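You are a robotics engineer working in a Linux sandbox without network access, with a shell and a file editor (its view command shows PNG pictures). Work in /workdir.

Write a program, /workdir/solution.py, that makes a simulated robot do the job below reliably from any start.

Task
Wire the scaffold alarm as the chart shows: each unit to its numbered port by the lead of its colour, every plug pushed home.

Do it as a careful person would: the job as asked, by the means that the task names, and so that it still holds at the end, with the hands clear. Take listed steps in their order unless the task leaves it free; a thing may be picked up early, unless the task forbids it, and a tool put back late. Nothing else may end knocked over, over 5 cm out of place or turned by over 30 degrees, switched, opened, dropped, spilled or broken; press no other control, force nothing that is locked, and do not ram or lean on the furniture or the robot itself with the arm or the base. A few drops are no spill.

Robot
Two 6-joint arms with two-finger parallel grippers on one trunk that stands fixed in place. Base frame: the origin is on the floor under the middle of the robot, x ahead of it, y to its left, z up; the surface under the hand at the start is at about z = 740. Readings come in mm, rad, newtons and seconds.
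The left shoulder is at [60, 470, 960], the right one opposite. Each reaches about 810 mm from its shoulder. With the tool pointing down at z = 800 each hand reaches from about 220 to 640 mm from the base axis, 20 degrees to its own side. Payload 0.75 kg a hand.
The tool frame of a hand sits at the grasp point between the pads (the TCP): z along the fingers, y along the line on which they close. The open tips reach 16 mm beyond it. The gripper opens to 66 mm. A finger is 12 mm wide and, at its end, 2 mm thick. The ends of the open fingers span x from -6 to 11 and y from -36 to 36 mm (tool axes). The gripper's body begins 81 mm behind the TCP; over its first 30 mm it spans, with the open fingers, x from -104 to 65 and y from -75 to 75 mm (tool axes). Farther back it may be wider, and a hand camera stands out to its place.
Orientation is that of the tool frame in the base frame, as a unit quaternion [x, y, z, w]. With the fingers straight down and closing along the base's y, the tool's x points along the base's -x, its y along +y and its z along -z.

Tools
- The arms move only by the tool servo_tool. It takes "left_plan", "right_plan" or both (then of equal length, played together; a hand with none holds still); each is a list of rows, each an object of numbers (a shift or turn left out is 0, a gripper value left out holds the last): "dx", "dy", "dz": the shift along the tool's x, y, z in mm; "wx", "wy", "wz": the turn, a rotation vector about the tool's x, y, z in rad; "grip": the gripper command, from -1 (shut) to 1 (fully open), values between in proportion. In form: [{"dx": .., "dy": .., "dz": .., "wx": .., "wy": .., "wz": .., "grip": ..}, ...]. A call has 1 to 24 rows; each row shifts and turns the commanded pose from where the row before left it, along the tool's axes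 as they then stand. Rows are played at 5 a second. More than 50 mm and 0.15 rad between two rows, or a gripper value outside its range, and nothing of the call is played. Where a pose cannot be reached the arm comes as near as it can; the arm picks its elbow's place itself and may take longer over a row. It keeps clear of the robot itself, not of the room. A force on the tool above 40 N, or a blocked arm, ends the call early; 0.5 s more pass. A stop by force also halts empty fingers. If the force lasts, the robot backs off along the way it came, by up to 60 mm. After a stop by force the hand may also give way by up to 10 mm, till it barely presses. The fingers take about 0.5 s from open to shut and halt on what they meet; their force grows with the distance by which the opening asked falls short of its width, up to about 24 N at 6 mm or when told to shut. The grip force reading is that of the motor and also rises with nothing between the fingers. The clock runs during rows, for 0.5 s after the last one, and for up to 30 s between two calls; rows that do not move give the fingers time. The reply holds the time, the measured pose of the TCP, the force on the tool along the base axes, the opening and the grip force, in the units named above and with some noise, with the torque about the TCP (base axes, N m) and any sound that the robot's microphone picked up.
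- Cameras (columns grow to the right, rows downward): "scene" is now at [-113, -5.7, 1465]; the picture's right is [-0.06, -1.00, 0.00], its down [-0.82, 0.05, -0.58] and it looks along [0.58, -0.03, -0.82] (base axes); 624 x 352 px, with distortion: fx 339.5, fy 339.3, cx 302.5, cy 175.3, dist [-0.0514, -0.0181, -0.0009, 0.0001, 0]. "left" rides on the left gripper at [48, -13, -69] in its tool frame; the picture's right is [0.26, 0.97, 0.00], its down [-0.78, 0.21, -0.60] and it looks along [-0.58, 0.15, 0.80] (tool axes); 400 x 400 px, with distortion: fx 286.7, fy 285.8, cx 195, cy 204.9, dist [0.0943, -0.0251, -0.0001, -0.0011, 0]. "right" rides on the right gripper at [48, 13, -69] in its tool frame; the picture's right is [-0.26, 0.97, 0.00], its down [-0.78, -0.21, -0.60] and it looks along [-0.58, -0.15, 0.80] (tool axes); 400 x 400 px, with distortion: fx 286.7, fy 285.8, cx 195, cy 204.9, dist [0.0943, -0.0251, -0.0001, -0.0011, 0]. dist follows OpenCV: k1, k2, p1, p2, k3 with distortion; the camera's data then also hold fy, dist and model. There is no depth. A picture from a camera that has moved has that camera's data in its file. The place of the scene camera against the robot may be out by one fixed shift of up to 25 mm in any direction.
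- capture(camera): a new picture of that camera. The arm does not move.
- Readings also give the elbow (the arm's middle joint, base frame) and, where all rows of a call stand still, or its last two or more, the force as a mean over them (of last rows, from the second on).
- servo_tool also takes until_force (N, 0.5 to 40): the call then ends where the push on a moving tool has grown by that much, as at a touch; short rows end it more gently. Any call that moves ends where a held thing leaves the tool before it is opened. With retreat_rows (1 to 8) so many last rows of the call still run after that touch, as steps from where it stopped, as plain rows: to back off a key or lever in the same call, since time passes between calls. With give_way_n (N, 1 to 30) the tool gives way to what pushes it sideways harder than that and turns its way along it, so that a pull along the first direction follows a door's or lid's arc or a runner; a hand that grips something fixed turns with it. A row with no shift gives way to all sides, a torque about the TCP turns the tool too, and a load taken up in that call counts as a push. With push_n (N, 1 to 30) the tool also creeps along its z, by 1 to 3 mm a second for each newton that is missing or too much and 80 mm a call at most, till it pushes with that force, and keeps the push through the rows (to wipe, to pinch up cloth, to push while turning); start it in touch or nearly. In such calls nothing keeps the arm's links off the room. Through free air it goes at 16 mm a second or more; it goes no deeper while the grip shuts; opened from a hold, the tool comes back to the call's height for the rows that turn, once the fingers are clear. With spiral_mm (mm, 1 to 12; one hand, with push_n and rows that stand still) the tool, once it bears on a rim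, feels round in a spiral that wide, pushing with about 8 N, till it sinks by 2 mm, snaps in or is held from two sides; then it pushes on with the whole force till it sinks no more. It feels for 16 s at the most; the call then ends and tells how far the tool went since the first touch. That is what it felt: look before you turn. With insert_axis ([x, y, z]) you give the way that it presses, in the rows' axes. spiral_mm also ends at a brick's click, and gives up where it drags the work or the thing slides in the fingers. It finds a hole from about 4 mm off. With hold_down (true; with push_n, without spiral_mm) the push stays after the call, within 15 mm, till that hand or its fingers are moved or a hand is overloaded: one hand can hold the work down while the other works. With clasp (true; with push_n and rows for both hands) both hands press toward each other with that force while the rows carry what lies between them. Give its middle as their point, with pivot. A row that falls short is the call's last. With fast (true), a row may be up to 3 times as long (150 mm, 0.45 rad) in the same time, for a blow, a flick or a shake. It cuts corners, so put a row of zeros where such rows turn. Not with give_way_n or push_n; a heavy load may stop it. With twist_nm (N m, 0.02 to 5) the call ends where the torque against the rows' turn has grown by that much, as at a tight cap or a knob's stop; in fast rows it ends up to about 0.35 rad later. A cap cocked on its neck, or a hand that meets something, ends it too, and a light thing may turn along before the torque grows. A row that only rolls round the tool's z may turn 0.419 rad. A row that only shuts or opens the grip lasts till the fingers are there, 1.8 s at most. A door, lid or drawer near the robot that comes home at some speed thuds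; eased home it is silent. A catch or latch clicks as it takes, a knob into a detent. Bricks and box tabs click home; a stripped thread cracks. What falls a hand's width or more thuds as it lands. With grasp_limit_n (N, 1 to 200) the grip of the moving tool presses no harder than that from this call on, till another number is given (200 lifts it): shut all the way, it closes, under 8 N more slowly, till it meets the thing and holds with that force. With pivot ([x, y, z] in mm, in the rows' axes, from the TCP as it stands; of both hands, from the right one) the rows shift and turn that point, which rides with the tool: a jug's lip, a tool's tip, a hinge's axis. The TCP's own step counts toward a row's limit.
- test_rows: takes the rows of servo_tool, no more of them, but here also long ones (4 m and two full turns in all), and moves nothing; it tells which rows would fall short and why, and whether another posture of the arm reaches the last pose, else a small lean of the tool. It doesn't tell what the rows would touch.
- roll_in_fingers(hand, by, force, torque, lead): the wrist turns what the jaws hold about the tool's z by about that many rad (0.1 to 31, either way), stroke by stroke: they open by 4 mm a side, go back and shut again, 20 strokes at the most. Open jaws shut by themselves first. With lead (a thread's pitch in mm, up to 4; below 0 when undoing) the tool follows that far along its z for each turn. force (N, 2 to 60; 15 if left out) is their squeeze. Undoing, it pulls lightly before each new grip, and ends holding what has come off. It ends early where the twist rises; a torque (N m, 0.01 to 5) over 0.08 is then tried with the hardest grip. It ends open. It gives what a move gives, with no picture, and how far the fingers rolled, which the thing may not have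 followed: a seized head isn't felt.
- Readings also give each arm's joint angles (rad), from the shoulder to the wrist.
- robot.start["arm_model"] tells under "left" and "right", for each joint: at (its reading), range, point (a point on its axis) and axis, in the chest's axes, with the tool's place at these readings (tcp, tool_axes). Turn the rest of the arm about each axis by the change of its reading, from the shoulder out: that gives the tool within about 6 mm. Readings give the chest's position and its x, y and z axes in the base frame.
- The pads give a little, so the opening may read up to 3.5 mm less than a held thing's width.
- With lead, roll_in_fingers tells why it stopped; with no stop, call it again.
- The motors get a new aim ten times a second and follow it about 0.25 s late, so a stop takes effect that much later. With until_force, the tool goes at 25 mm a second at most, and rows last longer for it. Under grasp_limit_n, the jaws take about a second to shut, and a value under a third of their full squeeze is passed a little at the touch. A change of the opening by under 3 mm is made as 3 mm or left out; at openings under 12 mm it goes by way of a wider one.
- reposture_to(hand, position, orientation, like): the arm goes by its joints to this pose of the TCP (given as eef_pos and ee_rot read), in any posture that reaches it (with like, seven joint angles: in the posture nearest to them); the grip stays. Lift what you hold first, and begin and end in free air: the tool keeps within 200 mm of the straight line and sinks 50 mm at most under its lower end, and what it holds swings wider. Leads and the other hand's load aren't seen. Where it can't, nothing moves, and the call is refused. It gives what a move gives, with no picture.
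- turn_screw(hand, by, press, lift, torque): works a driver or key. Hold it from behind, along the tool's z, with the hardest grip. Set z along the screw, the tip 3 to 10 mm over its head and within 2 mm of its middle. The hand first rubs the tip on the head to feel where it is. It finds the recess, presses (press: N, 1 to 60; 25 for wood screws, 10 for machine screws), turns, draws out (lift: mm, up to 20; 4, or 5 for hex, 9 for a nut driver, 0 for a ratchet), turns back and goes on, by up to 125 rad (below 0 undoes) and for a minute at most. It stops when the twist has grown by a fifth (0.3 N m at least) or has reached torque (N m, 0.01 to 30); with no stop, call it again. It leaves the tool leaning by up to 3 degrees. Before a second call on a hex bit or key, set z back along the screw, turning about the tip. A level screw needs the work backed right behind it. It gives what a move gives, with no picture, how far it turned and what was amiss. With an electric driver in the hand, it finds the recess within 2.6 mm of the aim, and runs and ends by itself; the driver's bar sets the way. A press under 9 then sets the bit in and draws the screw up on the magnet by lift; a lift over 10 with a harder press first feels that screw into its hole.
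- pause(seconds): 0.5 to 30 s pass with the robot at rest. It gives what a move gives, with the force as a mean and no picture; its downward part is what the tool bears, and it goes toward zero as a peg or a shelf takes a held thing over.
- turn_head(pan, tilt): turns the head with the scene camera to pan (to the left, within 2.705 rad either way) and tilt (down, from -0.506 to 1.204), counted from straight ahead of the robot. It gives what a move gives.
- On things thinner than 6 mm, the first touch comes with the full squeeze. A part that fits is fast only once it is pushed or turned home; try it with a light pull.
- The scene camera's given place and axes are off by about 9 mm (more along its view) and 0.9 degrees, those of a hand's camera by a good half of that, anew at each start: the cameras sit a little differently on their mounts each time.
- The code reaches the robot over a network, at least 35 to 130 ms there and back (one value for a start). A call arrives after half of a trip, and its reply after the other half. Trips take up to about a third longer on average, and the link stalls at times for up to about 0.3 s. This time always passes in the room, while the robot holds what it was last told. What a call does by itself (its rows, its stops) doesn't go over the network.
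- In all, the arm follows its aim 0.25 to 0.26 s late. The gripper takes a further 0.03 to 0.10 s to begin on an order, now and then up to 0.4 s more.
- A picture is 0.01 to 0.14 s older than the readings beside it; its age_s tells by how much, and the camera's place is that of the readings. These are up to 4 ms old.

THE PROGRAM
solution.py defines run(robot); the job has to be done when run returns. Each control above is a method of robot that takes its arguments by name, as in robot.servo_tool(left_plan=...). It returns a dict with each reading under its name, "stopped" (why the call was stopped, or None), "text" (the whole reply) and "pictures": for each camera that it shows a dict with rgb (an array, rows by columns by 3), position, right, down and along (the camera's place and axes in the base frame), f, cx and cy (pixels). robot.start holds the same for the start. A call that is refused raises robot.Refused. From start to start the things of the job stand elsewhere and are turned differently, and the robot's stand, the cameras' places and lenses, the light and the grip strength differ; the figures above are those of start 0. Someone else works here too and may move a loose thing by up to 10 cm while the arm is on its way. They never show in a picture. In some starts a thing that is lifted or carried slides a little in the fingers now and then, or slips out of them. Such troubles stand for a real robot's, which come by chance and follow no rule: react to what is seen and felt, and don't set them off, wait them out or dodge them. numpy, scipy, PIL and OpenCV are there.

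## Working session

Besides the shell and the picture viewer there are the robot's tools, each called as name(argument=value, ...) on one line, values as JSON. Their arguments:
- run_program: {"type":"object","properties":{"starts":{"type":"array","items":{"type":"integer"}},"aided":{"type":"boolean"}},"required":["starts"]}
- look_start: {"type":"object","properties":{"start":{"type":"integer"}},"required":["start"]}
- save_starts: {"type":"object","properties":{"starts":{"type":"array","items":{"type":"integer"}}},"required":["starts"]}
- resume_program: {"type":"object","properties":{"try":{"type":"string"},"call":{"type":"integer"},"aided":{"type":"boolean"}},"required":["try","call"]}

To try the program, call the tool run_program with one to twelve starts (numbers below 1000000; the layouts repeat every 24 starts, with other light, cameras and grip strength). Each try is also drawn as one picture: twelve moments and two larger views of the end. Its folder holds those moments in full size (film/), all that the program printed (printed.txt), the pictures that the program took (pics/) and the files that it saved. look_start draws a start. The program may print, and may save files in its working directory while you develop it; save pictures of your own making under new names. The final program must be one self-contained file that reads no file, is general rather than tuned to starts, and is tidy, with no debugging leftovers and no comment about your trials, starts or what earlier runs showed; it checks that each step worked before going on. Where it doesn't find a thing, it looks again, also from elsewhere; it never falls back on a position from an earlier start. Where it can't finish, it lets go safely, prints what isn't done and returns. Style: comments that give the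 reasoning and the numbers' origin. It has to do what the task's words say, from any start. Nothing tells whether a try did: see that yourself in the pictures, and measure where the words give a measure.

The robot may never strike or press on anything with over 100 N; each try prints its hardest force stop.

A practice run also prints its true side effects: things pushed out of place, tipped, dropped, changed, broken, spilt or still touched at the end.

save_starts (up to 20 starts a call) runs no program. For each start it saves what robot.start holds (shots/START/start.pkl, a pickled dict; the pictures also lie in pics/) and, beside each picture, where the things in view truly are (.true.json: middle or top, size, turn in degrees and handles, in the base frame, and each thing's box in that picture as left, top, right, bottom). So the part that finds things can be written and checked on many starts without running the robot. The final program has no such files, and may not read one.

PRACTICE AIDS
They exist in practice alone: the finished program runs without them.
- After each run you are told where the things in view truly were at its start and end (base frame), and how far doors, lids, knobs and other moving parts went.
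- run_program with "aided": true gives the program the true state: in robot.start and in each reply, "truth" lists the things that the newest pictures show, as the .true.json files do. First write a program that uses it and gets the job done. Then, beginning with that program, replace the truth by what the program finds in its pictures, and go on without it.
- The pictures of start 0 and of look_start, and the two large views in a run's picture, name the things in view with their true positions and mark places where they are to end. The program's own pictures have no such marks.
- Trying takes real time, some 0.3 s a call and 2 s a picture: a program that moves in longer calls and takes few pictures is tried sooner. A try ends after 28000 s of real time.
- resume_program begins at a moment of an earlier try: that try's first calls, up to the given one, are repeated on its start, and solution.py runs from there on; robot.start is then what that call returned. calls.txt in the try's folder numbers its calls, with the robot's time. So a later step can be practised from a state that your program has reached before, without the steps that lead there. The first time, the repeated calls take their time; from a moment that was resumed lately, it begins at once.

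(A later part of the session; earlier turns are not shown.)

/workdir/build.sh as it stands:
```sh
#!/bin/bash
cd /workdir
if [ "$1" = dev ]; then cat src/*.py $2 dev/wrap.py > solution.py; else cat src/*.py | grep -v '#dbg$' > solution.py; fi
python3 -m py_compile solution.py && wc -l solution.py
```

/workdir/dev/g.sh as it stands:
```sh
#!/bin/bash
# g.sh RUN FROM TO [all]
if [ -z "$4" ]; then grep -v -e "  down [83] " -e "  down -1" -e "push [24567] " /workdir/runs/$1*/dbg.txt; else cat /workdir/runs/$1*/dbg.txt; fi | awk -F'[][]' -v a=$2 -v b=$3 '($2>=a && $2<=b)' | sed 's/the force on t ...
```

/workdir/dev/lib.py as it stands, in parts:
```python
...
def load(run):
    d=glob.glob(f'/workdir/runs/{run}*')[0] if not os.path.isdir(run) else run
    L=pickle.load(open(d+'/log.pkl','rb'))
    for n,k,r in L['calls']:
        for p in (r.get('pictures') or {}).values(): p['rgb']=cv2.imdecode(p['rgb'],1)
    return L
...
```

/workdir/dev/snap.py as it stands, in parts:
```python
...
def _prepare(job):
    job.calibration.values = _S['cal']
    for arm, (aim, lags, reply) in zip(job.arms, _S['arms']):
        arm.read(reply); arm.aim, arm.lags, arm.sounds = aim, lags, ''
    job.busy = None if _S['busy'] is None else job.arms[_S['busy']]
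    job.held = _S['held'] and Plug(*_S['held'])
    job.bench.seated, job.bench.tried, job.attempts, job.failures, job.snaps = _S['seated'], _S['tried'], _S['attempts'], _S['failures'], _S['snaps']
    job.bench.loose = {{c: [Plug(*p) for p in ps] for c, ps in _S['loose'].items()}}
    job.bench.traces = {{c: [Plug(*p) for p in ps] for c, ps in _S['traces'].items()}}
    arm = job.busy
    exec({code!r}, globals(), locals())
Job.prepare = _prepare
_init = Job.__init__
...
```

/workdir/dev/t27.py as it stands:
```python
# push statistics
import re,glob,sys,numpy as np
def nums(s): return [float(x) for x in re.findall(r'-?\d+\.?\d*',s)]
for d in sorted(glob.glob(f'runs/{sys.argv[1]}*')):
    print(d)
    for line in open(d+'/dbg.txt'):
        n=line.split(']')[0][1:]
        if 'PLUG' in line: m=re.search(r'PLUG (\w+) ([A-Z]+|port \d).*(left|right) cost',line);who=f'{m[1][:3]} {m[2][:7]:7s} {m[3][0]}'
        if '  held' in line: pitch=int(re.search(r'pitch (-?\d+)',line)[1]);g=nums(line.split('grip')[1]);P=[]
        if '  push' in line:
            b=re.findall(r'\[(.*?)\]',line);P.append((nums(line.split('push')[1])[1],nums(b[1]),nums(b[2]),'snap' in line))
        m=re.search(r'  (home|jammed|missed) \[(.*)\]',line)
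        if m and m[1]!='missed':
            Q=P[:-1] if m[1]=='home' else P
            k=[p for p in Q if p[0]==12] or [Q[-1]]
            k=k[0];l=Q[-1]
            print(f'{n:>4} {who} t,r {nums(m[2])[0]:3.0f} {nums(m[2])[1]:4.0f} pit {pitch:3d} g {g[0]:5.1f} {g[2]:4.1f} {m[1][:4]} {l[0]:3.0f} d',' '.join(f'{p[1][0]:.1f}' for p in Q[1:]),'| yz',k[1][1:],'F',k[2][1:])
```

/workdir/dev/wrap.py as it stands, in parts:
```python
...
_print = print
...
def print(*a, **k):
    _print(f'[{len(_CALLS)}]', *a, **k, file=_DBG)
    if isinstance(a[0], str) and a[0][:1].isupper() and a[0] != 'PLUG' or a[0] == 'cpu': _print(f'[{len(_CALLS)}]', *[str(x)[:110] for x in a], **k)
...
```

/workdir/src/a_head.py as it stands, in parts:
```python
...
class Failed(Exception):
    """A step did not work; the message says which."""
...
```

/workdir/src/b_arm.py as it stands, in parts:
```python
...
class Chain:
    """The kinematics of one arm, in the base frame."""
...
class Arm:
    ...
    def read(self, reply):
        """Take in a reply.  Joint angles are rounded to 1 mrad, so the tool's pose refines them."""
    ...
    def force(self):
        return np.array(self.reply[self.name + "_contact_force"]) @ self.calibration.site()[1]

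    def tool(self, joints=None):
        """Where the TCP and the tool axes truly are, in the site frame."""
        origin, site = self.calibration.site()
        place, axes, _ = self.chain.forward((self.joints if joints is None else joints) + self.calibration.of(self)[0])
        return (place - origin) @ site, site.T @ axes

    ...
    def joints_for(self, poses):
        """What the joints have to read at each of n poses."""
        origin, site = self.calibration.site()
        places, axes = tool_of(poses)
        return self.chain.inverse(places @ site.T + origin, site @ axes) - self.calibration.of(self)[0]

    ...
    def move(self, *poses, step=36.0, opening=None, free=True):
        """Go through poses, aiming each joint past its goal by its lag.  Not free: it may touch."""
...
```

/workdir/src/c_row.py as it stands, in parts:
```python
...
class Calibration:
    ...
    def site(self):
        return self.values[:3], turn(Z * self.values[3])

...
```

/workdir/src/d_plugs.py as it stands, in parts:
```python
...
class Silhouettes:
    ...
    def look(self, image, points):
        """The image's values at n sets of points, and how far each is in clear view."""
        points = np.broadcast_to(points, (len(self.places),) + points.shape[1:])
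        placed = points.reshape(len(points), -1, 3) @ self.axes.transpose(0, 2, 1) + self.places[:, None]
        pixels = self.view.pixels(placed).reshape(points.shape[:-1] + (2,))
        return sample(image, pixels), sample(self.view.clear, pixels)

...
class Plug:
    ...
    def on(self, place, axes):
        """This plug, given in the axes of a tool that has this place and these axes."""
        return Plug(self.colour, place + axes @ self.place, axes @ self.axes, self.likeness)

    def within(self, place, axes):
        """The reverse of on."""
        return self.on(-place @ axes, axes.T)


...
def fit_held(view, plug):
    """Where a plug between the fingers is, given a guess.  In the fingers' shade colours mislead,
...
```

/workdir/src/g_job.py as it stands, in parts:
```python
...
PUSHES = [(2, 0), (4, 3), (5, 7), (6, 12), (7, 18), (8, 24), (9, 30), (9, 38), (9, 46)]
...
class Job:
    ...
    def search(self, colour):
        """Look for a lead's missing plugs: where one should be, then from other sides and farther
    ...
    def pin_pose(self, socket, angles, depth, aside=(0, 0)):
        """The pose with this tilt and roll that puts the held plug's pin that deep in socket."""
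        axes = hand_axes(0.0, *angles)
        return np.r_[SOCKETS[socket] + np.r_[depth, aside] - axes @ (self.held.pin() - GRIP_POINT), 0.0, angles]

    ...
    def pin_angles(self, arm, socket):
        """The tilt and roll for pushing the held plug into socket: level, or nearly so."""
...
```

```bash
cd /workdir && cat > dev/x1.py <<'E'
socket='port 1';colour='red'
def truth(tag):
    r=job.robot.capture(camera=arm.name)
    t=[x for x in r.get('truth',{}).get('things',[]) if x['name']==colour+' plug'] if isinstance(r.get('truth'),dict) else [x for x in r.get('truth',[]) if x['name']==colour+' plug']
    t=max(t,key=lambda x:x['centre'][2])
    o,s=job.calibration.site();h=job.held.on(*arm.tool())
    _print(tag,'true',t['centre'],t['yaw'],t['tilt'],t.get('foot_top_z'),'| est',(s@h.place+o).round(1),round(np.degrees(np.arcsin(h.axes[2,0])),1),round(np.degrees(h.yaw),1),'F',arm.force().round(),arm.sounds,(arm.reply['stopped'] or '')[:10])
globals().update(locals())
job.held = fit_held(arm.look(0.0), job.held.on(*arm.tool())).within(*arm.tool())
angles=job.pin_angles(arm,socket);aside=(0,2)
truth('start')
for depth in (-12,-6,-2): arm.move(job.pin_pose(socket,angles,depth,aside),step=8,free=depth<-3)
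truth('near')
lag = arm.joints_for(job.pin_pose(socket, angles, -2, aside)[None])[0] - arm.aim
def press(depth,force,side=(0,0)):
    try: arm.press(job.pin_pose(socket, angles, depth, aside), lag, job.held.place, np.r_[force,side])
    except Failed: pass
    truth(f'{depth} {force} {side}')
for d,f in PUSHES[:6]: press(d,f)
for side in ((0,-10),(0,10),(-8,0),(8,0),(0,-16),(0,16),(0,0)):
    if 'snap' in arm.sounds: break
    press(8,24,side)
raise Failed('test over')
E
python3 dev/snap.py 016_start166 202 "$(cat dev/x1.py)"
```

```text
1755 solution.py
[78] Trying again: no clear way for the left hand
[85] Trying again: no clear way for the left hand
[85] Trying again: no clear way for the left hand
[85] Trying again: no clear way for the left hand
[87] Trying again: the left hand did not get where it was sent
[141] Trying again: stopped in row 5 (left hand): the force on the tool passed its limit at 40 N (the readings are from after the 
[142] Letting go where the hand is: stopped in row 6 (left hand): the force on the tool passed its limit at 40 N (the readings are from after the 
[202] cpu 40 pics 38
```

resume_program(try="016_start166", call=202, aided=true)

```text
start 166: the program crashed; ended at 337 s after 6 calls; force stops 2, the hardest at 40 N; side effects: alarm red lead b is still touched; picture: runs/017_start166/film.png
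truly, at the start (base frame, mm): red lead middle [373.0, 376.0, 743.0]; red plug middle [415.0, 553.0, 746.0], turned -51.0 degrees; red plug middle [331.0, 199.0, 746.0], turned -56.0 degrees; white lead middle [246.0, 351.0, 743.0]; white plug middle [262.0, 532.0, 746.0], turned -50.0 degrees; white plug middle [230.0, 170.0, 746.0], turned -53.0 degrees; orange lead middle [406.0, 309.0, 743.0]; orange plug middle [423.0, 490.0, 746.0], turned -43.0 degrees; orange plug middle [389.0, 128.0, 746.0], turned -51.0 degrees; blue lead middle [296.0, 393.0, 743.0]; blue plug middle [320.0, 573.0, 746.0], turned -51.0 degrees; blue plug middle [273.0, 213.0, 746.0], turned -54.0 degrees; green lead middle [302.0, -162.0, 743.0]; green plug middle [307.0, 19.0, 746.0], turned -44.0 degrees; green plug middle [303.0, -342.0, 746.0], turned -51.0 degrees; purple lead middle [377.0, -126.0, 743.0]
truly, at the end (base frame, mm): red lead middle [331.0, 325.0, 754.0]; red plug middle [380.0, 477.0, 746.0], turned -71.0 degrees; red plug middle [423.0, 227.0, 779.0], turned -84.0 degrees; white lead middle [246.0, 351.0, 743.0]; white plug middle [262.0, 532.0, 746.0], turned -50.0 degrees; white plug middle [230.0, 170.0, 746.0], turned -53.0 degrees; orange lead middle [359.0, 294.0, 752.0]; orange plug middle [411.0, 452.0, 746.0], turned -23.0 degrees; orange plug middle [437.0, 190.0, 776.0], turned -93.0 degrees; blue lead middle [293.0, 394.0, 743.0]; blue plug middle [320.0, 573.0, 746.0], turned -51.0 degrees; blue plug middle [273.0, 213.0, 746.0], turned -74.0 degrees; green lead middle [302.0, -162.0, 743.0]; green plug middle [307.0, 19.0, 746.0], turned -45.0 degrees; green plug middle [303.0, -342.0, 746.0], turned -53.0 degrees; purple lead middle [350.0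, -83.0, 760.0]
t'],t.get('foot_top_z'),'| est',(s@h.place+o).round(1),round(np.degrees(np.arcsin(h.axes[2,0])),1),round(np.degrees(h.yaw),1),'F',arm.force().round(),arm.sounds,(arm.reply['stopped'] or '')[:10])\nglobals().update(locals())\njob.held = fit_held(arm.look(0.0), job.held.on(*arm.tool())).within(*arm.tool())\nangles=job.pin_angles(arm,socket);aside=(0,2)\ntruth('start')\nfor depth in (-12,-6,-2): arm.move(job.pin_pose(socket,angles,depth,aside),step=8,free=depth<-3)\ntruth('near')\nlag = arm.joints_for(job.pin_pose(socket, angles, -2, aside)[None])[0] - arm.aim\ndef press(depth,force,side=(0,0)):\n    try: arm.press(job.pin_pose(socket, angles, depth, aside), lag, job.held.place, np.r_[force,side])\n    except Failed: pass\n    truth(f'{depth} {force} {side}')\nfor d,f in PUSHES[:6]: press(d,f)\nfor side in ((0,-10),(0,10),(-8,0),(8,0),(0,-16),(0,16),(0,0)):\n    if 'snap' in arm.sounds: break\n    press(8,24,side)\nraise Failed('test over')", globals(), locals())
    ~~~~^^^^^^^^^^^^^^^^^^^^^^^^^^^^^^^^^^^^^^^^^^^^^^^^^^^^^^^^^^^^^^^^^^^^^^^^^^^^^^^^^^^^^^^^^^^^^^^^^^^^^^^^^^^^^^^^^^^^^^^^^^^^^^^^^^^^^^^^^^^^^^^^^^^^^^^^^^^^^^^^^^^^^^^^^^^^^^^^^^^^^^^^^^^^^^^^^^^^^^^^^^^^^^^^^^^^^^^^^^^^^^^^^^^^^^^^^^^^^^^^^^^^^^^^^^^^^^^^^^^^^^^^^^^^^^^^^^^^^^^^^^^^^^^^^^^^^^^^^^^^^^^^^^^^^^^^^^^^^^^^^^^^^^^^^^^^^^^^^^^^^^^^^^^^^^^^^^^^^^^^^^^^^^^^^^^^^^^^^^^^^^^^^^^^^^^^^^^^^^^^^^^^^^^^^^^^^^^^^^^^^^^^^^^^^^^^^^^^^^^^^^^^^^^^^^^^^^^^^^^^^^^^^^^^^^^^^^^^^^^^^^^^^^^^^^^^^^^^^^^^^^^^^^^^^^^^^^^^^^^^^^^^^^^^^^^^^^^^^^^^^^^^^^^^^^^^^^^^^^^^^^^^^^^^^^^^^^^^^^^^^^^^^^^^^^^^^^^^^^^^^^^^^^^^^^^^^^^^^^^^^^^^^^^^^^^^^^^^^^^^^^^^^^^^^^^^^^^^^^^^^^^^^^^^^^^^^^^^^^^^^^^^^^^^^^^^^^^^^^^^^^^^^^^^^^^^^^^^^^^^^^^^^^^^^^^^^^^^^^^^^^^^^^^^^^^^^^^^^^^^^^^^^^^^^^^^^^^^^^^^^^^^^^^^^^^^^^^^^^^^^^^^^^^^^^^^^^^^^^^^^^^^^^^^^^^^^^^^^^^^^^^^^^^^^^^^^^^^^^^^^^^^^^^^^^^^^^^^^^^^^^^^^^^^^^^^^^^^^^^^^^^^^^^^^^^^^^^^^^^^^^^^^^^^^^^^^^^^^^^^^^^^^^^^^^^^^^^^^^^^^^^^^^^^^^^^^^^^^^^^^^^^^^^^^^^^^^^^^^^^^^^^^^^^^^^^^^^^^^^^^^^^^^^^^^^^^^^^^^^^^^^^^^^^^^^^^^^^^^^^^^^^^^^^^^^^^^^^^^^^^^^^^^^^^^^^^^^^^^^^^^^^^^^^^^^^^^^^^^^^^^^^^^^^^^^^^^^^^^^^^^^^^^^^^^^^^^^^^^^^^^^^^^^^^^^^^^^^^^^^^^^^^^^^^^^^^^^^^^^^^^^^^^^^^^^^^^^^^^^^^^^^^^^^^^^^^^^^^^^^^^^^^^^^^^^^^^^^^^^^^^^^^^^^^^^^^^^^^^^^^^^^^^^^^^^^^^^^^^^^^^^^^^^^^^^^^^^^^^^^^^^^^^^^^^^^^^^^^^^^^^^^^^^^^^^^^^^^^^^^^^^^^^^^^^^^^^^^^^^^^^^^^^^^^^^^^^^^^^^
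  File "<string>", line 19, in <module>
  File "<string>", line 16, in press
NameError: name 'angles' is not defined
```

```bash
cd /workdir && python3 - <<'E'
s=open('dev/snap.py').read()
s=s.replace("""    exec({code!r}, globals(), locals())
""","""    globals().update(job=job, arm=arm)
    exec(_CODE, globals())
_CODE = {code!r}
""")
open('dev/snap.py','w').write(s)
E
sed -i '/^globals().update(locals())/d' dev/x1.py; python3 dev/snap.py 016_start166 202 "$(cat dev/x1.py)"; cat runs/017_start166/dbg.txt | head -5 | cut -c1-200; head -5 runs/017_start166/printed.txt | cut -c1-200
```

```text
1757 solution.py
Traceback (most recent call last):
  File "solution.py", line 1745, in run
    try: _run(_Proxy(robot))
         ~~~~^^^^^^^^^^^^^^^
  File "solution.py", line 1684, in run
start true [408.0, 223.0, 775.0] -63.0 85 [766.0, 785.0] | est [405.6 225.9 770.5] -4.2 0.6 F [-1.  1. -7.]  
near true [423.0, 227.0, 779.0] -84.0 89 [771.0, 787.0] | est [420.6 228.8 774.2] 0.2 0.1 F [-5.  5.  4.]  
[6] cpu 1 pics 1
Traceback (most recent call last):
```

resume_program(try="016_start166", call=202, aided=true)

```text
start 166: the program ran to its end; ended at 354 s after 26 calls; force stops 1, the hardest at 40 N; side effects: none; picture: runs/018_start166/film.png
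truly, at the start (base frame, mm): red lead middle [373.0, 376.0, 743.0]; red plug middle [415.0, 553.0, 746.0], turned -51.0 degrees; red plug middle [331.0, 199.0, 746.0], turned -56.0 degrees; white lead middle [246.0, 351.0, 743.0]; white plug middle [262.0, 532.0, 746.0], turned -50.0 degrees; white plug middle [230.0, 170.0, 746.0], turned -53.0 degrees; orange lead middle [406.0, 309.0, 743.0]; orange plug middle [423.0, 490.0, 746.0], turned -43.0 degrees; orange plug middle [389.0, 128.0, 746.0], turned -51.0 degrees; blue lead middle [296.0, 393.0, 743.0]; blue plug middle [320.0, 573.0, 746.0], turned -51.0 degrees; blue plug middle [273.0, 213.0, 746.0], turned -54.0 degrees; green lead middle [302.0, -162.0, 743.0]; green plug middle [307.0, 19.0, 746.0], turned -44.0 degrees; green plug middle [303.0, -342.0, 746.0], turned -51.0 degrees; purple lead middle [377.0, -126.0, 743.0]
truly, at the end (base frame, mm): red lead middle [338.0, 322.0, 754.0]; red plug middle [380.0, 477.0, 746.0], turned -54.0 degrees; red plug middle [435.0, 225.0, 777.0], turned -70.0 degrees; white lead middle [246.0, 351.0, 743.0]; white plug middle [262.0, 532.0, 746.0], turned -50.0 degrees; white plug middle [230.0, 170.0, 746.0], turned -53.0 degrees; orange lead middle [359.0, 294.0, 752.0]; orange plug middle [411.0, 452.0, 746.0], turned -23.0 degrees; orange plug middle [437.0, 190.0, 776.0], turned -93.0 degrees; blue lead middle [293.0, 394.0, 743.0]; blue plug middle [320.0, 573.0, 746.0], turned -52.0 degrees; blue plug middle [273.0, 213.0, 746.0], turned -77.0 degrees; green lead middle [302.0, -162.0, 743.0]; green plug middle [307.0, 19.0, 746.0], turned -45.0 degrees; green plug middle [303.0, -342.0, 746.0], turned -53.0 degrees; purple lead middle [350.0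, -83.0, 760.0]
start true [408.0, 223.0, 775.0] -63.0 85 [766.0, 785.0] | est [405.7 226.  770.4] -4.1 0.6 F [-1.  1. -7.]  
near true [423.0, 224.0, 778.0] -84.0 89 [770.0, 786.0] | est [421.1 226.4 773.8] 0.2 0.0 F [-4.  4.  4.]  
2 0 (0, 0) true [427.0, 225.0, 778.0] -84.0 89 [770.0, 786.0] | est [424.3 227.3 773.2] 0.2 -0.1 F [-6.  5.  4.]  
4 3 (0, 0) true [429.0, 226.0, 778.0] -63.0 85 [768.0, 788.0] | est [426.6 227.9 773.4] -0.1 -0.1 F [-9.  6.  5.]  
5 7 (0, 0) true [430.0, 226.0, 778.0] -63.0 85 [768.0, 788.0] | est [428.1 228.  773.3] -0.0 0.0 F [-13.   6.   5.]  
6 12 (0, 0) true [431.0, 226.0, 778.0] -62.0 84 [768.0, 788.0] | est [428.8 228.3 773.2] -0.1 0.2 F [-18.   9.   6.]  
7 18 (0, 0) true [431.0, 225.0, 778.0] -62.0 84 [768.0, 788.0] | est [429.5 228.4 773.2] -0.1 0.4 F [-26.   7.   5.]  
8 24 (0, 0) true [432.0, 225.0, 778.0] -59.0 84 [768.0, 788.0] | est [430.4 228.1 773.2] -0.3 0.7 F [-34.  12.   6.]  
8 24 (0, -10) true [434.0, 226.0, 777.0] -68.0 86 [768.0, 787.0] | est [432.2 228.5 772.2] -0.2 0.6 F [-25.   3.  12.]  
8 24 (0, 10) true [436.0, 225.0, 777.0] -66.0 85 [768.0, 787.0] | est [434.1 228.5 772.5] -0.5 0.7 F [-25.   7.  -8.] snap 
[22] Giving up: test over
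[23] Letting go where the hand is: stopped in row 6 (left hand): the force on the tool passed its limit at 40 N (the readings are from after the 
[26] Not done: red into BATTERY, red into port 1, orange into BEACON, white into SIREN, white into port 3, green in
[26] cpu 1 pics 1
```

```bash
cd /workdir; cat > dev/t28.py <<'E'
import re,glob,sys,ast
for d in sorted(sum([glob.glob(f'runs/{p}*') for p in sys.argv[1:]],[])):
    T=open(d+'/dbg.txt').read().splitlines()
    sw=[l for l in T if 'swept' in l]
    if not sw: continue
    sw=ast.literal_eval(sw[0].split('swept ')[1]);print(d,[l for l in T if '] row' in l][0][:60])
    for c,ps in sw.items():
        s=[];last=None
        for l in T:
            m=re.search(r'PLUG (\w+) ([A-Z]+|port \d) \[ *(-?\d+)\. +(-?\d+)\..*?\] (-?\d+) [\d.]+ (\w)\w+ cost ([\d.]+).*roll \[(.*?)\] rest (\w?)',l)
            if m and m[1]==c and m[2]!=last: last=m[2];s.append(f'{m[2][:7]}({m[3]},{m[4]},{m[5]}) {m[6]} c{float(m[7]):.1f} r{m[8].split()[-1]}{"" if m[9] else " STAGE"}')
        print('  ',c[:3],' '.join(f'({p[0][0]:.0f},{p[0][1]:.0f},{p[1]})' for p in ps),'->',' | '.join(s[:3]))
E
python3 dev/t28.py 016
```

```text
runs/016_start145 [4] row [595.58  57.51  -0.01] 0.8506515
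   red (-122,43,-90) (-123,405,90) -> BATTERY(-121,407,94) l c0.6 r0. | port 1(-123,96,-85) l c0.3 r0.
   ora (-56,10,-94) (-39,372,87) -> port 2(-56,10,-94) l c0.6 r8. | BEACON(-40,356,61) l c1.7 r-16.
   whi (-216,17,-91) (-240,377,104) -> SIREN(-237,381,100) l c0.5 r0. | port 3(-210,55,-98) l c0.3 r0.
   gre (-150,-49,88) (-162,-413,-92) -> MOTION(-162,-413,-92) r c0.3 r0. | port 4(-159,-61,52) l c1.8 r-16.
   blu (-172,72,-94) (-156,433,87) -> port 5(-172,72,-93) l c0.7 r0. | KEYPAD(-160,256,87) l c0.2 r0.
   yel (-199,-449,-93) (-188,-84,89) -> GATE(-199,-449,-93) r c0.5 r0. | port 6(-195,-86,79) r c1.4 r8.
   pur (-26,-434,-89) (-31,-70,88) -> port 7(-31,-70,88) r c1.5 r-16. | CAMERA(-38,-372,-65) r c0.5 r8.
   bla (-65,-448,-85) (-95,-86,94) -> port 8(-95,-86,94) r c0.5 r0. | LAMP(-74,-400,-63) r c0.3 r0.
runs/016_start146 [4] row [471.58 -47.06   0.01] 0.86892575
   red (-97,72,-88) (-112,434,93) -> port 1(-98,71,-87) l c0.4 r0. | BATTERY(-116,398,74) l c0.3 r0.
   ora (-77,347,96) (-37,-16,-82) -> BEACON(-77,347,96) l c0.6 r-8. | port 2(-32,-14,-69) l c0.9 r8.
   whi (-42,159,-83) (-88,519,98) -> port 3(-42,159,-83) l c0.7 r0. | SIREN(-42,370,71) l c1.7 r-16.
   gre (-175,-338,-90) (-181,22,92) -> port 4(-181,21,92) r c0.6 r8. | MOTION(-167,-278,-91) r c0.2 r0.
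   blu (-161,451,87) (-188,87,-99) -> port 5(-188,87,-99) l c0.9 r-8. | KEYPAD(-171,255,91) l c0.2 r0.
   yel (-183,-463,-91) (-183,-99,90) -> port 6(-185,-101,90) r c0.8 r8. | GATE(-173,-335,-97) r c0.6 r0.
   pur (-55,-413,-86) (-83,-55,95) -> port 7(-84,-55,95) r c0.8 r0. | CAMERA(-60,-381,-72) r c0.5 r0.
   bla (-94,-430,-85) (-130,-70,96) -> LAMP(-94,-430,-86) r c0.7 r0. | port 8(-132,-105,84) r c0.7 r8.
runs/016_start150 [4] row [526.68 -53.9   -0.04] 0.85787004
   red (-66,485,85) (-108,123,-94) -> port 1(-108,123,-94) l c0.2 r0. | BATTERY(-89,391,74) l c0.3 r0.
   ora (-80,385,95) (-53,21,-85) -> port 2(-53,21,-85) l c0.9 r8. | BEACON(-78,385,87) l c0.4 r-8.
   whi (-200,373,87) (-230,6,-98) -> SIREN(-200,374,94) l c0.4 r0. | port 3(-221,56,-101) l c0.7 r-8.
   gre (-147,-42,90) (-147,-402,-92) -> port 4(-145,-36,91) r c0.4 r8. | MOTION(-146,-266,-86) r c0.2 r0. | port 4(-13,17,0) r c0.6 r0.
   blu (-100,43,-100) (-39,402,80) -> port 5(-100,43,-100) l c1.1 r0. | KEYPAD(-93,263,69) l c0.2 r0.
   yel (-215,-404,-103) (-179,-47,87) -> port 6(-177,-47,83) r c0.6 r8. | GATE(-204,-324,-99) r c0.6 r0.
   pur (-35,-440,-90) (-31,-75,92) -> port 7(-31,-75,92) r c2.1 r-16. | CAMERA(-52,-371,-68) r c0.7 r8.
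   bla (-113,-30,92) (-101,-393,-90) -> LAMP(-101,-389,-91) r c0.7 r0. | port 8(-118,-107,82) r c0.5 r8.
runs/016_start162 [4] row [ 462.39 -100.49   -0.01] 0.87656856
   red (-109,63,-89) (-121,426,92) -> BATTERY(-122,430,94) l c0.5 r0. | port 1(-108,95,-83) l c0.3 r0.
   ora (-34,404,87) (-51,41,-91) -> port 2(-51,41,-91) l c0.8 r8. | BEACON(-49,357,62) l c1.2 r-16.
   whi (-180,481,87) (-197,117,-92) -> port 3(-197,117,-92) l c1.3 r-8. | SIREN(-188,321,106) l c0.5 r8.
   gre (-150,-429,-89) (-157,-64,-84) -> port 4(-151,-106,101) r c0.4 r8. | MOTION(-151,-261,-81) r c0.3 r0.
   blu (-171,380,83) (-228,19,-98) -> KEYPAD(-169,381,83) l c0.2 r0. | port 5(-234,6,-81) r c4.4 r24. STAGE
   yel (-212,-409,-92) (-205,-47,89) -> GATE(-212,-409,-92) r c1.4 r-16. | port 6(-217,-59,101) r c1.1 r16.
   pur (-36,-57,84) (-66,-420,-95) -> port 7(-36,-57,84) r c1.4 r-8. | CAMERA(-77,-365,-67) r c0.6 r0. | port 7(-84,-61,24) r c0.9 r-8.
   bla (-135,-362,-86) (-164,-1,96) -> LAMP(-134,-364,-87) r c0.7 r0. | port 8(-164,-82,95) r c0.6 r8.
runs/016_start163 [4] row [541.27  59.22  -0.02] 0.8560188
   red (-119,414,94) (-98,52,-87) -> BATTERY(-120,413,96) l c0.5 r0. | port 1(-100,98,-76) l c0.3 r0.
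   ora (-50,479,95) (-48,115,-89) -> port 2(-48,115,-89) l c0.6 r8. | BEACON(-58,362,56) l c0.8 r-8.
   whi (-215,390,92) (-206,24,-93) -> SIREN(-215,390,92) l c0.4 r0. | port 3(-204,52,-98) l c0.3 r0.
   gre (-106,-487,-84) (-147,-123,100) -> port 4(-147,-123,100) r c2.4 r0. STAGE | MOTION(-58,-303,-64) r c0.4 r8. | port 4(-143,34,137) l c2.7 r0. STAGE
   blu (-49,401,92) (-59,41,-91) -> port 5(-59,41,-91) l c0.9 r8. | KEYPAD(-74,262,73) l c0.3 r0.
   yel (-165,23,85) -> GATE(-207,-342,-98) r c0.5 r0. | port 6(-166,-46,89) r c1.1 r0.
   pur (-23,-460,-90) (-24,-94,89) -> port 7(-24,-94,89) r c1.9 r-16. | CAMERA(-49,-367,-64) r c0.4 r8.
   bla (-106,-70,84) (-147,-429,-98) -> port 8(-106,-70,84) r c0.4 r0. | LAMP(-143,-417,-99) r c0.3 r0.
runs/016_start166 [4] row [456.33 115.48  -0.01] 0.8799786
   red (-35,452,75) (-119,94,-100) -> port 1(-118,103,-105) l c0.5 r0. | BATTERY(-81,364,47) l c0.9 r0. | port 1(-135,105,-27) l c1.5 r8.
   ora (-28,389,85) (-59,29,-96) -> port 2(-59,29,-96) l c1.3 r8. | BEACON(-33,354,59) l c4.1 r-32.
   whi (-190,426,86) (-221,65,-99) -> SIREN(-190,426,86) l c1.3 r8. | port 3(-221,65,-99) l c2.1 r-24. | SIREN(-190,426,86) l c1.5 r8.
   gre (-147,-439,-89) (-143,-79,89) -> port 4(-142,-79,87) l c0.8 r-8. | MOTION(-147,-443,-91) r c0.3 r0. | port 4(-142,-79,87) l c1.1 r-8.
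   blu (-131,470,83) (-177,109,-98) -> port 5(-177,109,-98) l c0.6 r-8. | KEYPAD(-133,478,87) l c0.6 r0. | port 5(-177,109,-98) l c0.8 r-8.
   yel (-179,-104,90) (-191,-466,-92) -> port 6(-179,-103,88) r c1.1 r0. | GATE(-191,-466,-92) r c0.6 r-8. | port 6(-179,-103,88) r c1.3 r8.
   pur (-68,-44,87) (-76,-405,-92) -> port 7(-68,-44,87) r c0.6 r-8. | CAMERA(-76,-405,-92) r c0.4 r0. | port 7(-50,-7,80) l c0.9 r-8.
   bla (-110,-361,-105) (-109,-14,99) -> LAMP(-110,-361,-105) r c0.4 r0. | port 8(-120,-111,81) r c0.3 r0.
```

```bash
cd /workdir && python3 - <<'E'
exec(open('dev/lib.py').read())
L=pickle.load(open('runs/016_start166/log.pkl','rb'))
c=Chain(L['start']['arm_model']['left'],np.array(L['start']['chest position']))
print(c.at,c.range.T,c.axes,sep='\n')
for n,k,r in L['calls'][84:88]: print(n,{a:b for a,b in k.items() if 'plan' not in a},r.get('left_joint angles'),r['text'][:300])
E
dev/g.sh 016_start166 74 88; cat src/c_row.py | sed -n 100,201p
```

```text
[ 0.56 -0.12  1.56  0.    1.71  0.56]
[[-3.05 -1.82  0.03 -3.05 -1.83 -3.05]
 [ 3.05  1.22  3.11  3.05  2.2   3.05]]
[[ 0.    0.   -1.  ]
 [ 0.53  0.85  0.  ]
 [ 0.53  0.85  0.  ]
 [-0.84  0.52 -0.13]
 [ 0.53  0.85 -0.  ]
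 [ 0.01 -0.    1.  ]]
test_rows {} None left hand would fall short: row 1 (row 1: joint 6 at its end (1 is at the shoulder); short by 54.0 mm and 0.227 rad; another posture of the arm reaches the last pose)
servo_tool {} [0.274, 0.042, 0.0, 2.56, -1.18, 0.141, 2.429] t: 149.4
left_eef_pos: [373.8, 409.0, 824.7]
left_ee_rot: [-0.47, 0.847, -0.12, 0.218]
left_contact_force: [0.8, -1.7, -1.9]
left_ft_torque: [0.26, 0.04, 0.12]
left_gripper_width: 36.1
left_finger_force: 0.1
left_joint angles: [0.274, 0.042, 0.0, 2.56, -1.18, 0.141, 2.429]
left_elbow: [129.0, 451.0,
reposture_to {'hand': 'left', 'position': [373.8, 409.0, 824.7], 'orientation': [-0.47, 0.847, -0.12, 0.218]} [0.274, 0.042, 0.0, 2.562, -1.248, 0.138, 2.505] t: 150.3
left_eef_pos: [374.6, 408.8, 825.4]
left_ee_rot: [-0.472, 0.845, -0.124, 0.22]
left_contact_force: [1.2, 1.0, 1.6]
left_ft_torque: [-0.23, -0.01, -0.02]
left_gripper_width: 36.1
left_finger_force: 0.2
left_joint angles: [0.274, 0.042, 0.0, 2.562, -1.248, 0.138, 2.505]
left_elbow: [129.0, 45
servo_tool {} [0.314, -0.325, 0.0, 2.08, -0.072, 1.37, 0.258] t: 155.8
left_eef_pos: [310.6, 403.2, 1008.6]
left_ee_rot: [0.034, 0.999, 0.032, 0.018]
left_contact_force: [-4.9, 2.5, -4.7]
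left_ft_torque: [-0.17, -0.25, 0.04]
left_gripper_width: 36.1
left_finger_force: 0.0
left_joint angles: [0.314, -0.325, 0.0, 2.08, -0.072, 1.37, 0.258]
left_elbow: [22.9, 482
[78]    search orange [-28.2 389.    1.6] 0.62 [([-33.0, 354.0], 59, 0.9)]
[78] PLUG orange BEACON [-33. 354.   9.] 59 0.9 left cost 4.07 ytr [ 59.  32. -32.]
[78] Trying again: no clear way for the left hand
[78] PLUG orange BEACON [-33. 354.   9.] 59 0.9 left cost 4.27 ytr [ 59.  36. -32.]
[80]    seen [-31.5 355.6   6.8] 57 0.8 [-0.01  0.06  1.  ]
[81]    may not [ 28. -32.]
[82]    may not [ 32. -32.]
[83]    may not [ 36. -32.]
[84]    may not [ 40. -32.]
[85]    may not [ 24. -32.]
[85] PLUG orange BEACON [-31. 356.   7.] 57 0.8 left cost 6.23 ytr [237.  20.  32.] rest [-125.    295.      8.93    4.19    0.35    0.  ]
[85] Trying again: no clear way for the left hand
[85] PLUG orange BEACON [-31. 356.   7.] 57 0.8 left cost 4.47 ytr [ 57.  40. -32.]
[85] Trying again: no clear way for the left hand
[85] PLUG orange BEACON [-31. 356.   7.] 57 0.8 left cost 4.19 ytr [ 57.  32. -32.]
[85] Trying again: no clear way for the left hand
[85] PLUG purple port 7 [-68. -44.   6.] 87 0.96 right cost 0.64 ytr [87. 24. -8.]
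[87] Trying again: the left hand did not get where it was sent
[87] PLUG purple CAMERA [ -76. -405.    6.] -92 0.73 right cost 0.39 ytr [-92.  24.   0.]

def find_sockets(view, names, reach, step=0.4):
    """The pixels of those named sockets that show.  One shift, of up to reach, is sought for all
    of them together, so that a digit or a letter can't pass for a hole."""
    responses = {}
    for name in names:
        way = SOCKETS[name] - view.place
        distance = np.linalg.norm(way)
        pixel = view.pixels(SOCKETS[name])
        # Farther off or more aslant, a hole is under 3 pixels wide.
        if way[0] / distance ** 2 > 1 / 550 and way[0] > 0.4 * distance and np.all((pixel > 0) & (pixel < view.size)):
            responses[name] = socket_response(view, SOCKETS[name], reach, step)
    if not responses:
        return {}
    slack = np.ones((2 * int(2.5 / step) + 1,) * 2, np.uint8)
    total = sum(cv2.dilate(r, slack) + 0.3 * r for r in responses.values())
    near = np.zeros(total.shape, np.uint8)
    near[np.unravel_index(total.argmax(), total.shape)] = 1
    near = cv2.dilate(near, slack, iterations=2)
    found = {}
    for name, response in responses.items():
        i, j = np.unravel_index((response * near).argmax(), response.shape)
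        patch = response[max(i - 1, 0):i + 2, max(j - 1, 0):j + 2]
        if patch.shape == (3, 3) and patch.min() > 0 and patch.max() == patch[1, 1] > 0.17:
            # The top of a parabola through the peak and its neighbours.
            fine = [(line[2] - line[0]) / (2 * (2 * line[1] - line[0] - line[2]) + 1e-9) for line in (patch[:, 1], patch[1])]
            shift = (np.array([i, j]) + fine - len(response) // 2) * step
            found[name] = view.pixels(SOCKETS[name] + np.r_[0, shift])
    return found


class Calibration:
    """The row's place in the base frame and, for each arm, the constant errors of its six joint
    readings and of its camera's mount: fitted together to all sightings of sockets so far."""

    # The task's figures: the wrist is out by degrees, the big joints by millimetres at the hand,
    # a hand camera by 5 mm and half a degree.
    ARM_DOUBT = [0.015] * 3 + [0.05] * 3 + [5.0] * 3 + [0.006] * 3
    DOUBT = np.array([30.0, 30.0, 2.0, 0.03] + ARM_DOUBT + ARM_DOUBT)

    def __init__(self, table_z):
        self.prior = np.zeros(len(self.DOUBT))
        self.prior[2] = table_z
        self.values = self.prior.copy()
        self.sightings = []
        # How far the sightings lie from the fit, in pixels.
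        self.miss = np.inf

    def set_row(self, x, y, yaw):
        self.prior[[0, 1, 3]] = self.values[[0, 1, 3]] = x, y, yaw

    def site(self):
        return self.values[:3], turn(Z * self.values[3])

    def of(self, arm):
        """The joint errors and the camera's shift and turn of one arm."""
        own = self.values[4 + 12 * arm.index:][:12]
        return own[:6], own[6:9], own[9:]

    def add(self, arm, joints, view, sockets):
        if sockets:
            local = view.rays(list(sockets.values())) @ view.axes
            self.sightings.append((arm, joints, np.array([SOCKETS[name] for name in sockets]), local[:, :2]))
            for _ in range(6):
                if self.improve() < 0.01:
                    break

    def improve(self):
        """One Gauss-Newton step; a sighting is good to about 0.4 pixels, 0.0014 rad."""
        normal = np.diag(self.DOUBT ** -2.0)
        slope = normal @ (self.values - self.prior)
        origin, site = self.site()
        misses = []
        for arm, joints, points, seen in self.sightings:
            place, axes, jacobian = arm.chain.forward(joints + self.of(arm)[0])
            eye, view = arm.camera_on(place, axes)
            levers = points @ site.T
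            world = levers + origin
            local = (world - eye) @ view
            # How each point moves against the camera, in base axes, with each unknown.
            motion = np.zeros((len(points), len(self.values), 3))
            first = 4 + 12 * arm.index
            motion[:, :3] = np.eye(3)
            motion[:, 3] = np.cross(Z, levers)
            motion[:, first:first + 6] = -jacobian[:3].T - np.cross(jacobian[3:].T, (world - place)[:, None])
            motion[:, first + 6:first + 9] = -axes.T
            motion[:, first + 9:first + 12] = -np.cross(axes.T, (world - eye)[:, None])
            motion = motion @ view
            flat = local[:, :2] / local[:, 2:]
            rates = (motion[..., :2] - motion[..., 2:] * flat[:, None]) / local[:, 2, None, None] / 0.0014
            miss = (flat - seen) / 0.0014
            # Outliers count less, judged against their own picture: a new one may be far off as a whole.
            size = np.linalg.norm(miss, axis=1)
            weight = 1 / np.maximum(1, size / 1.5) / np.maximum(1, size / (3 * np.median(size) + 3))
            normal += np.einsum("n,nai,nbi->ab", weight, rates, rates)
            slope += np.einsum("n,nai,ni->a", weight, rates, miss)
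            misses.append(size)
        step = np.linalg.solve(normal, slope)
        self.values -= step
        self.miss = 0.4 * np.median(np.concatenate(misses))
        return np.abs(step / self.DOUBT).max()
```

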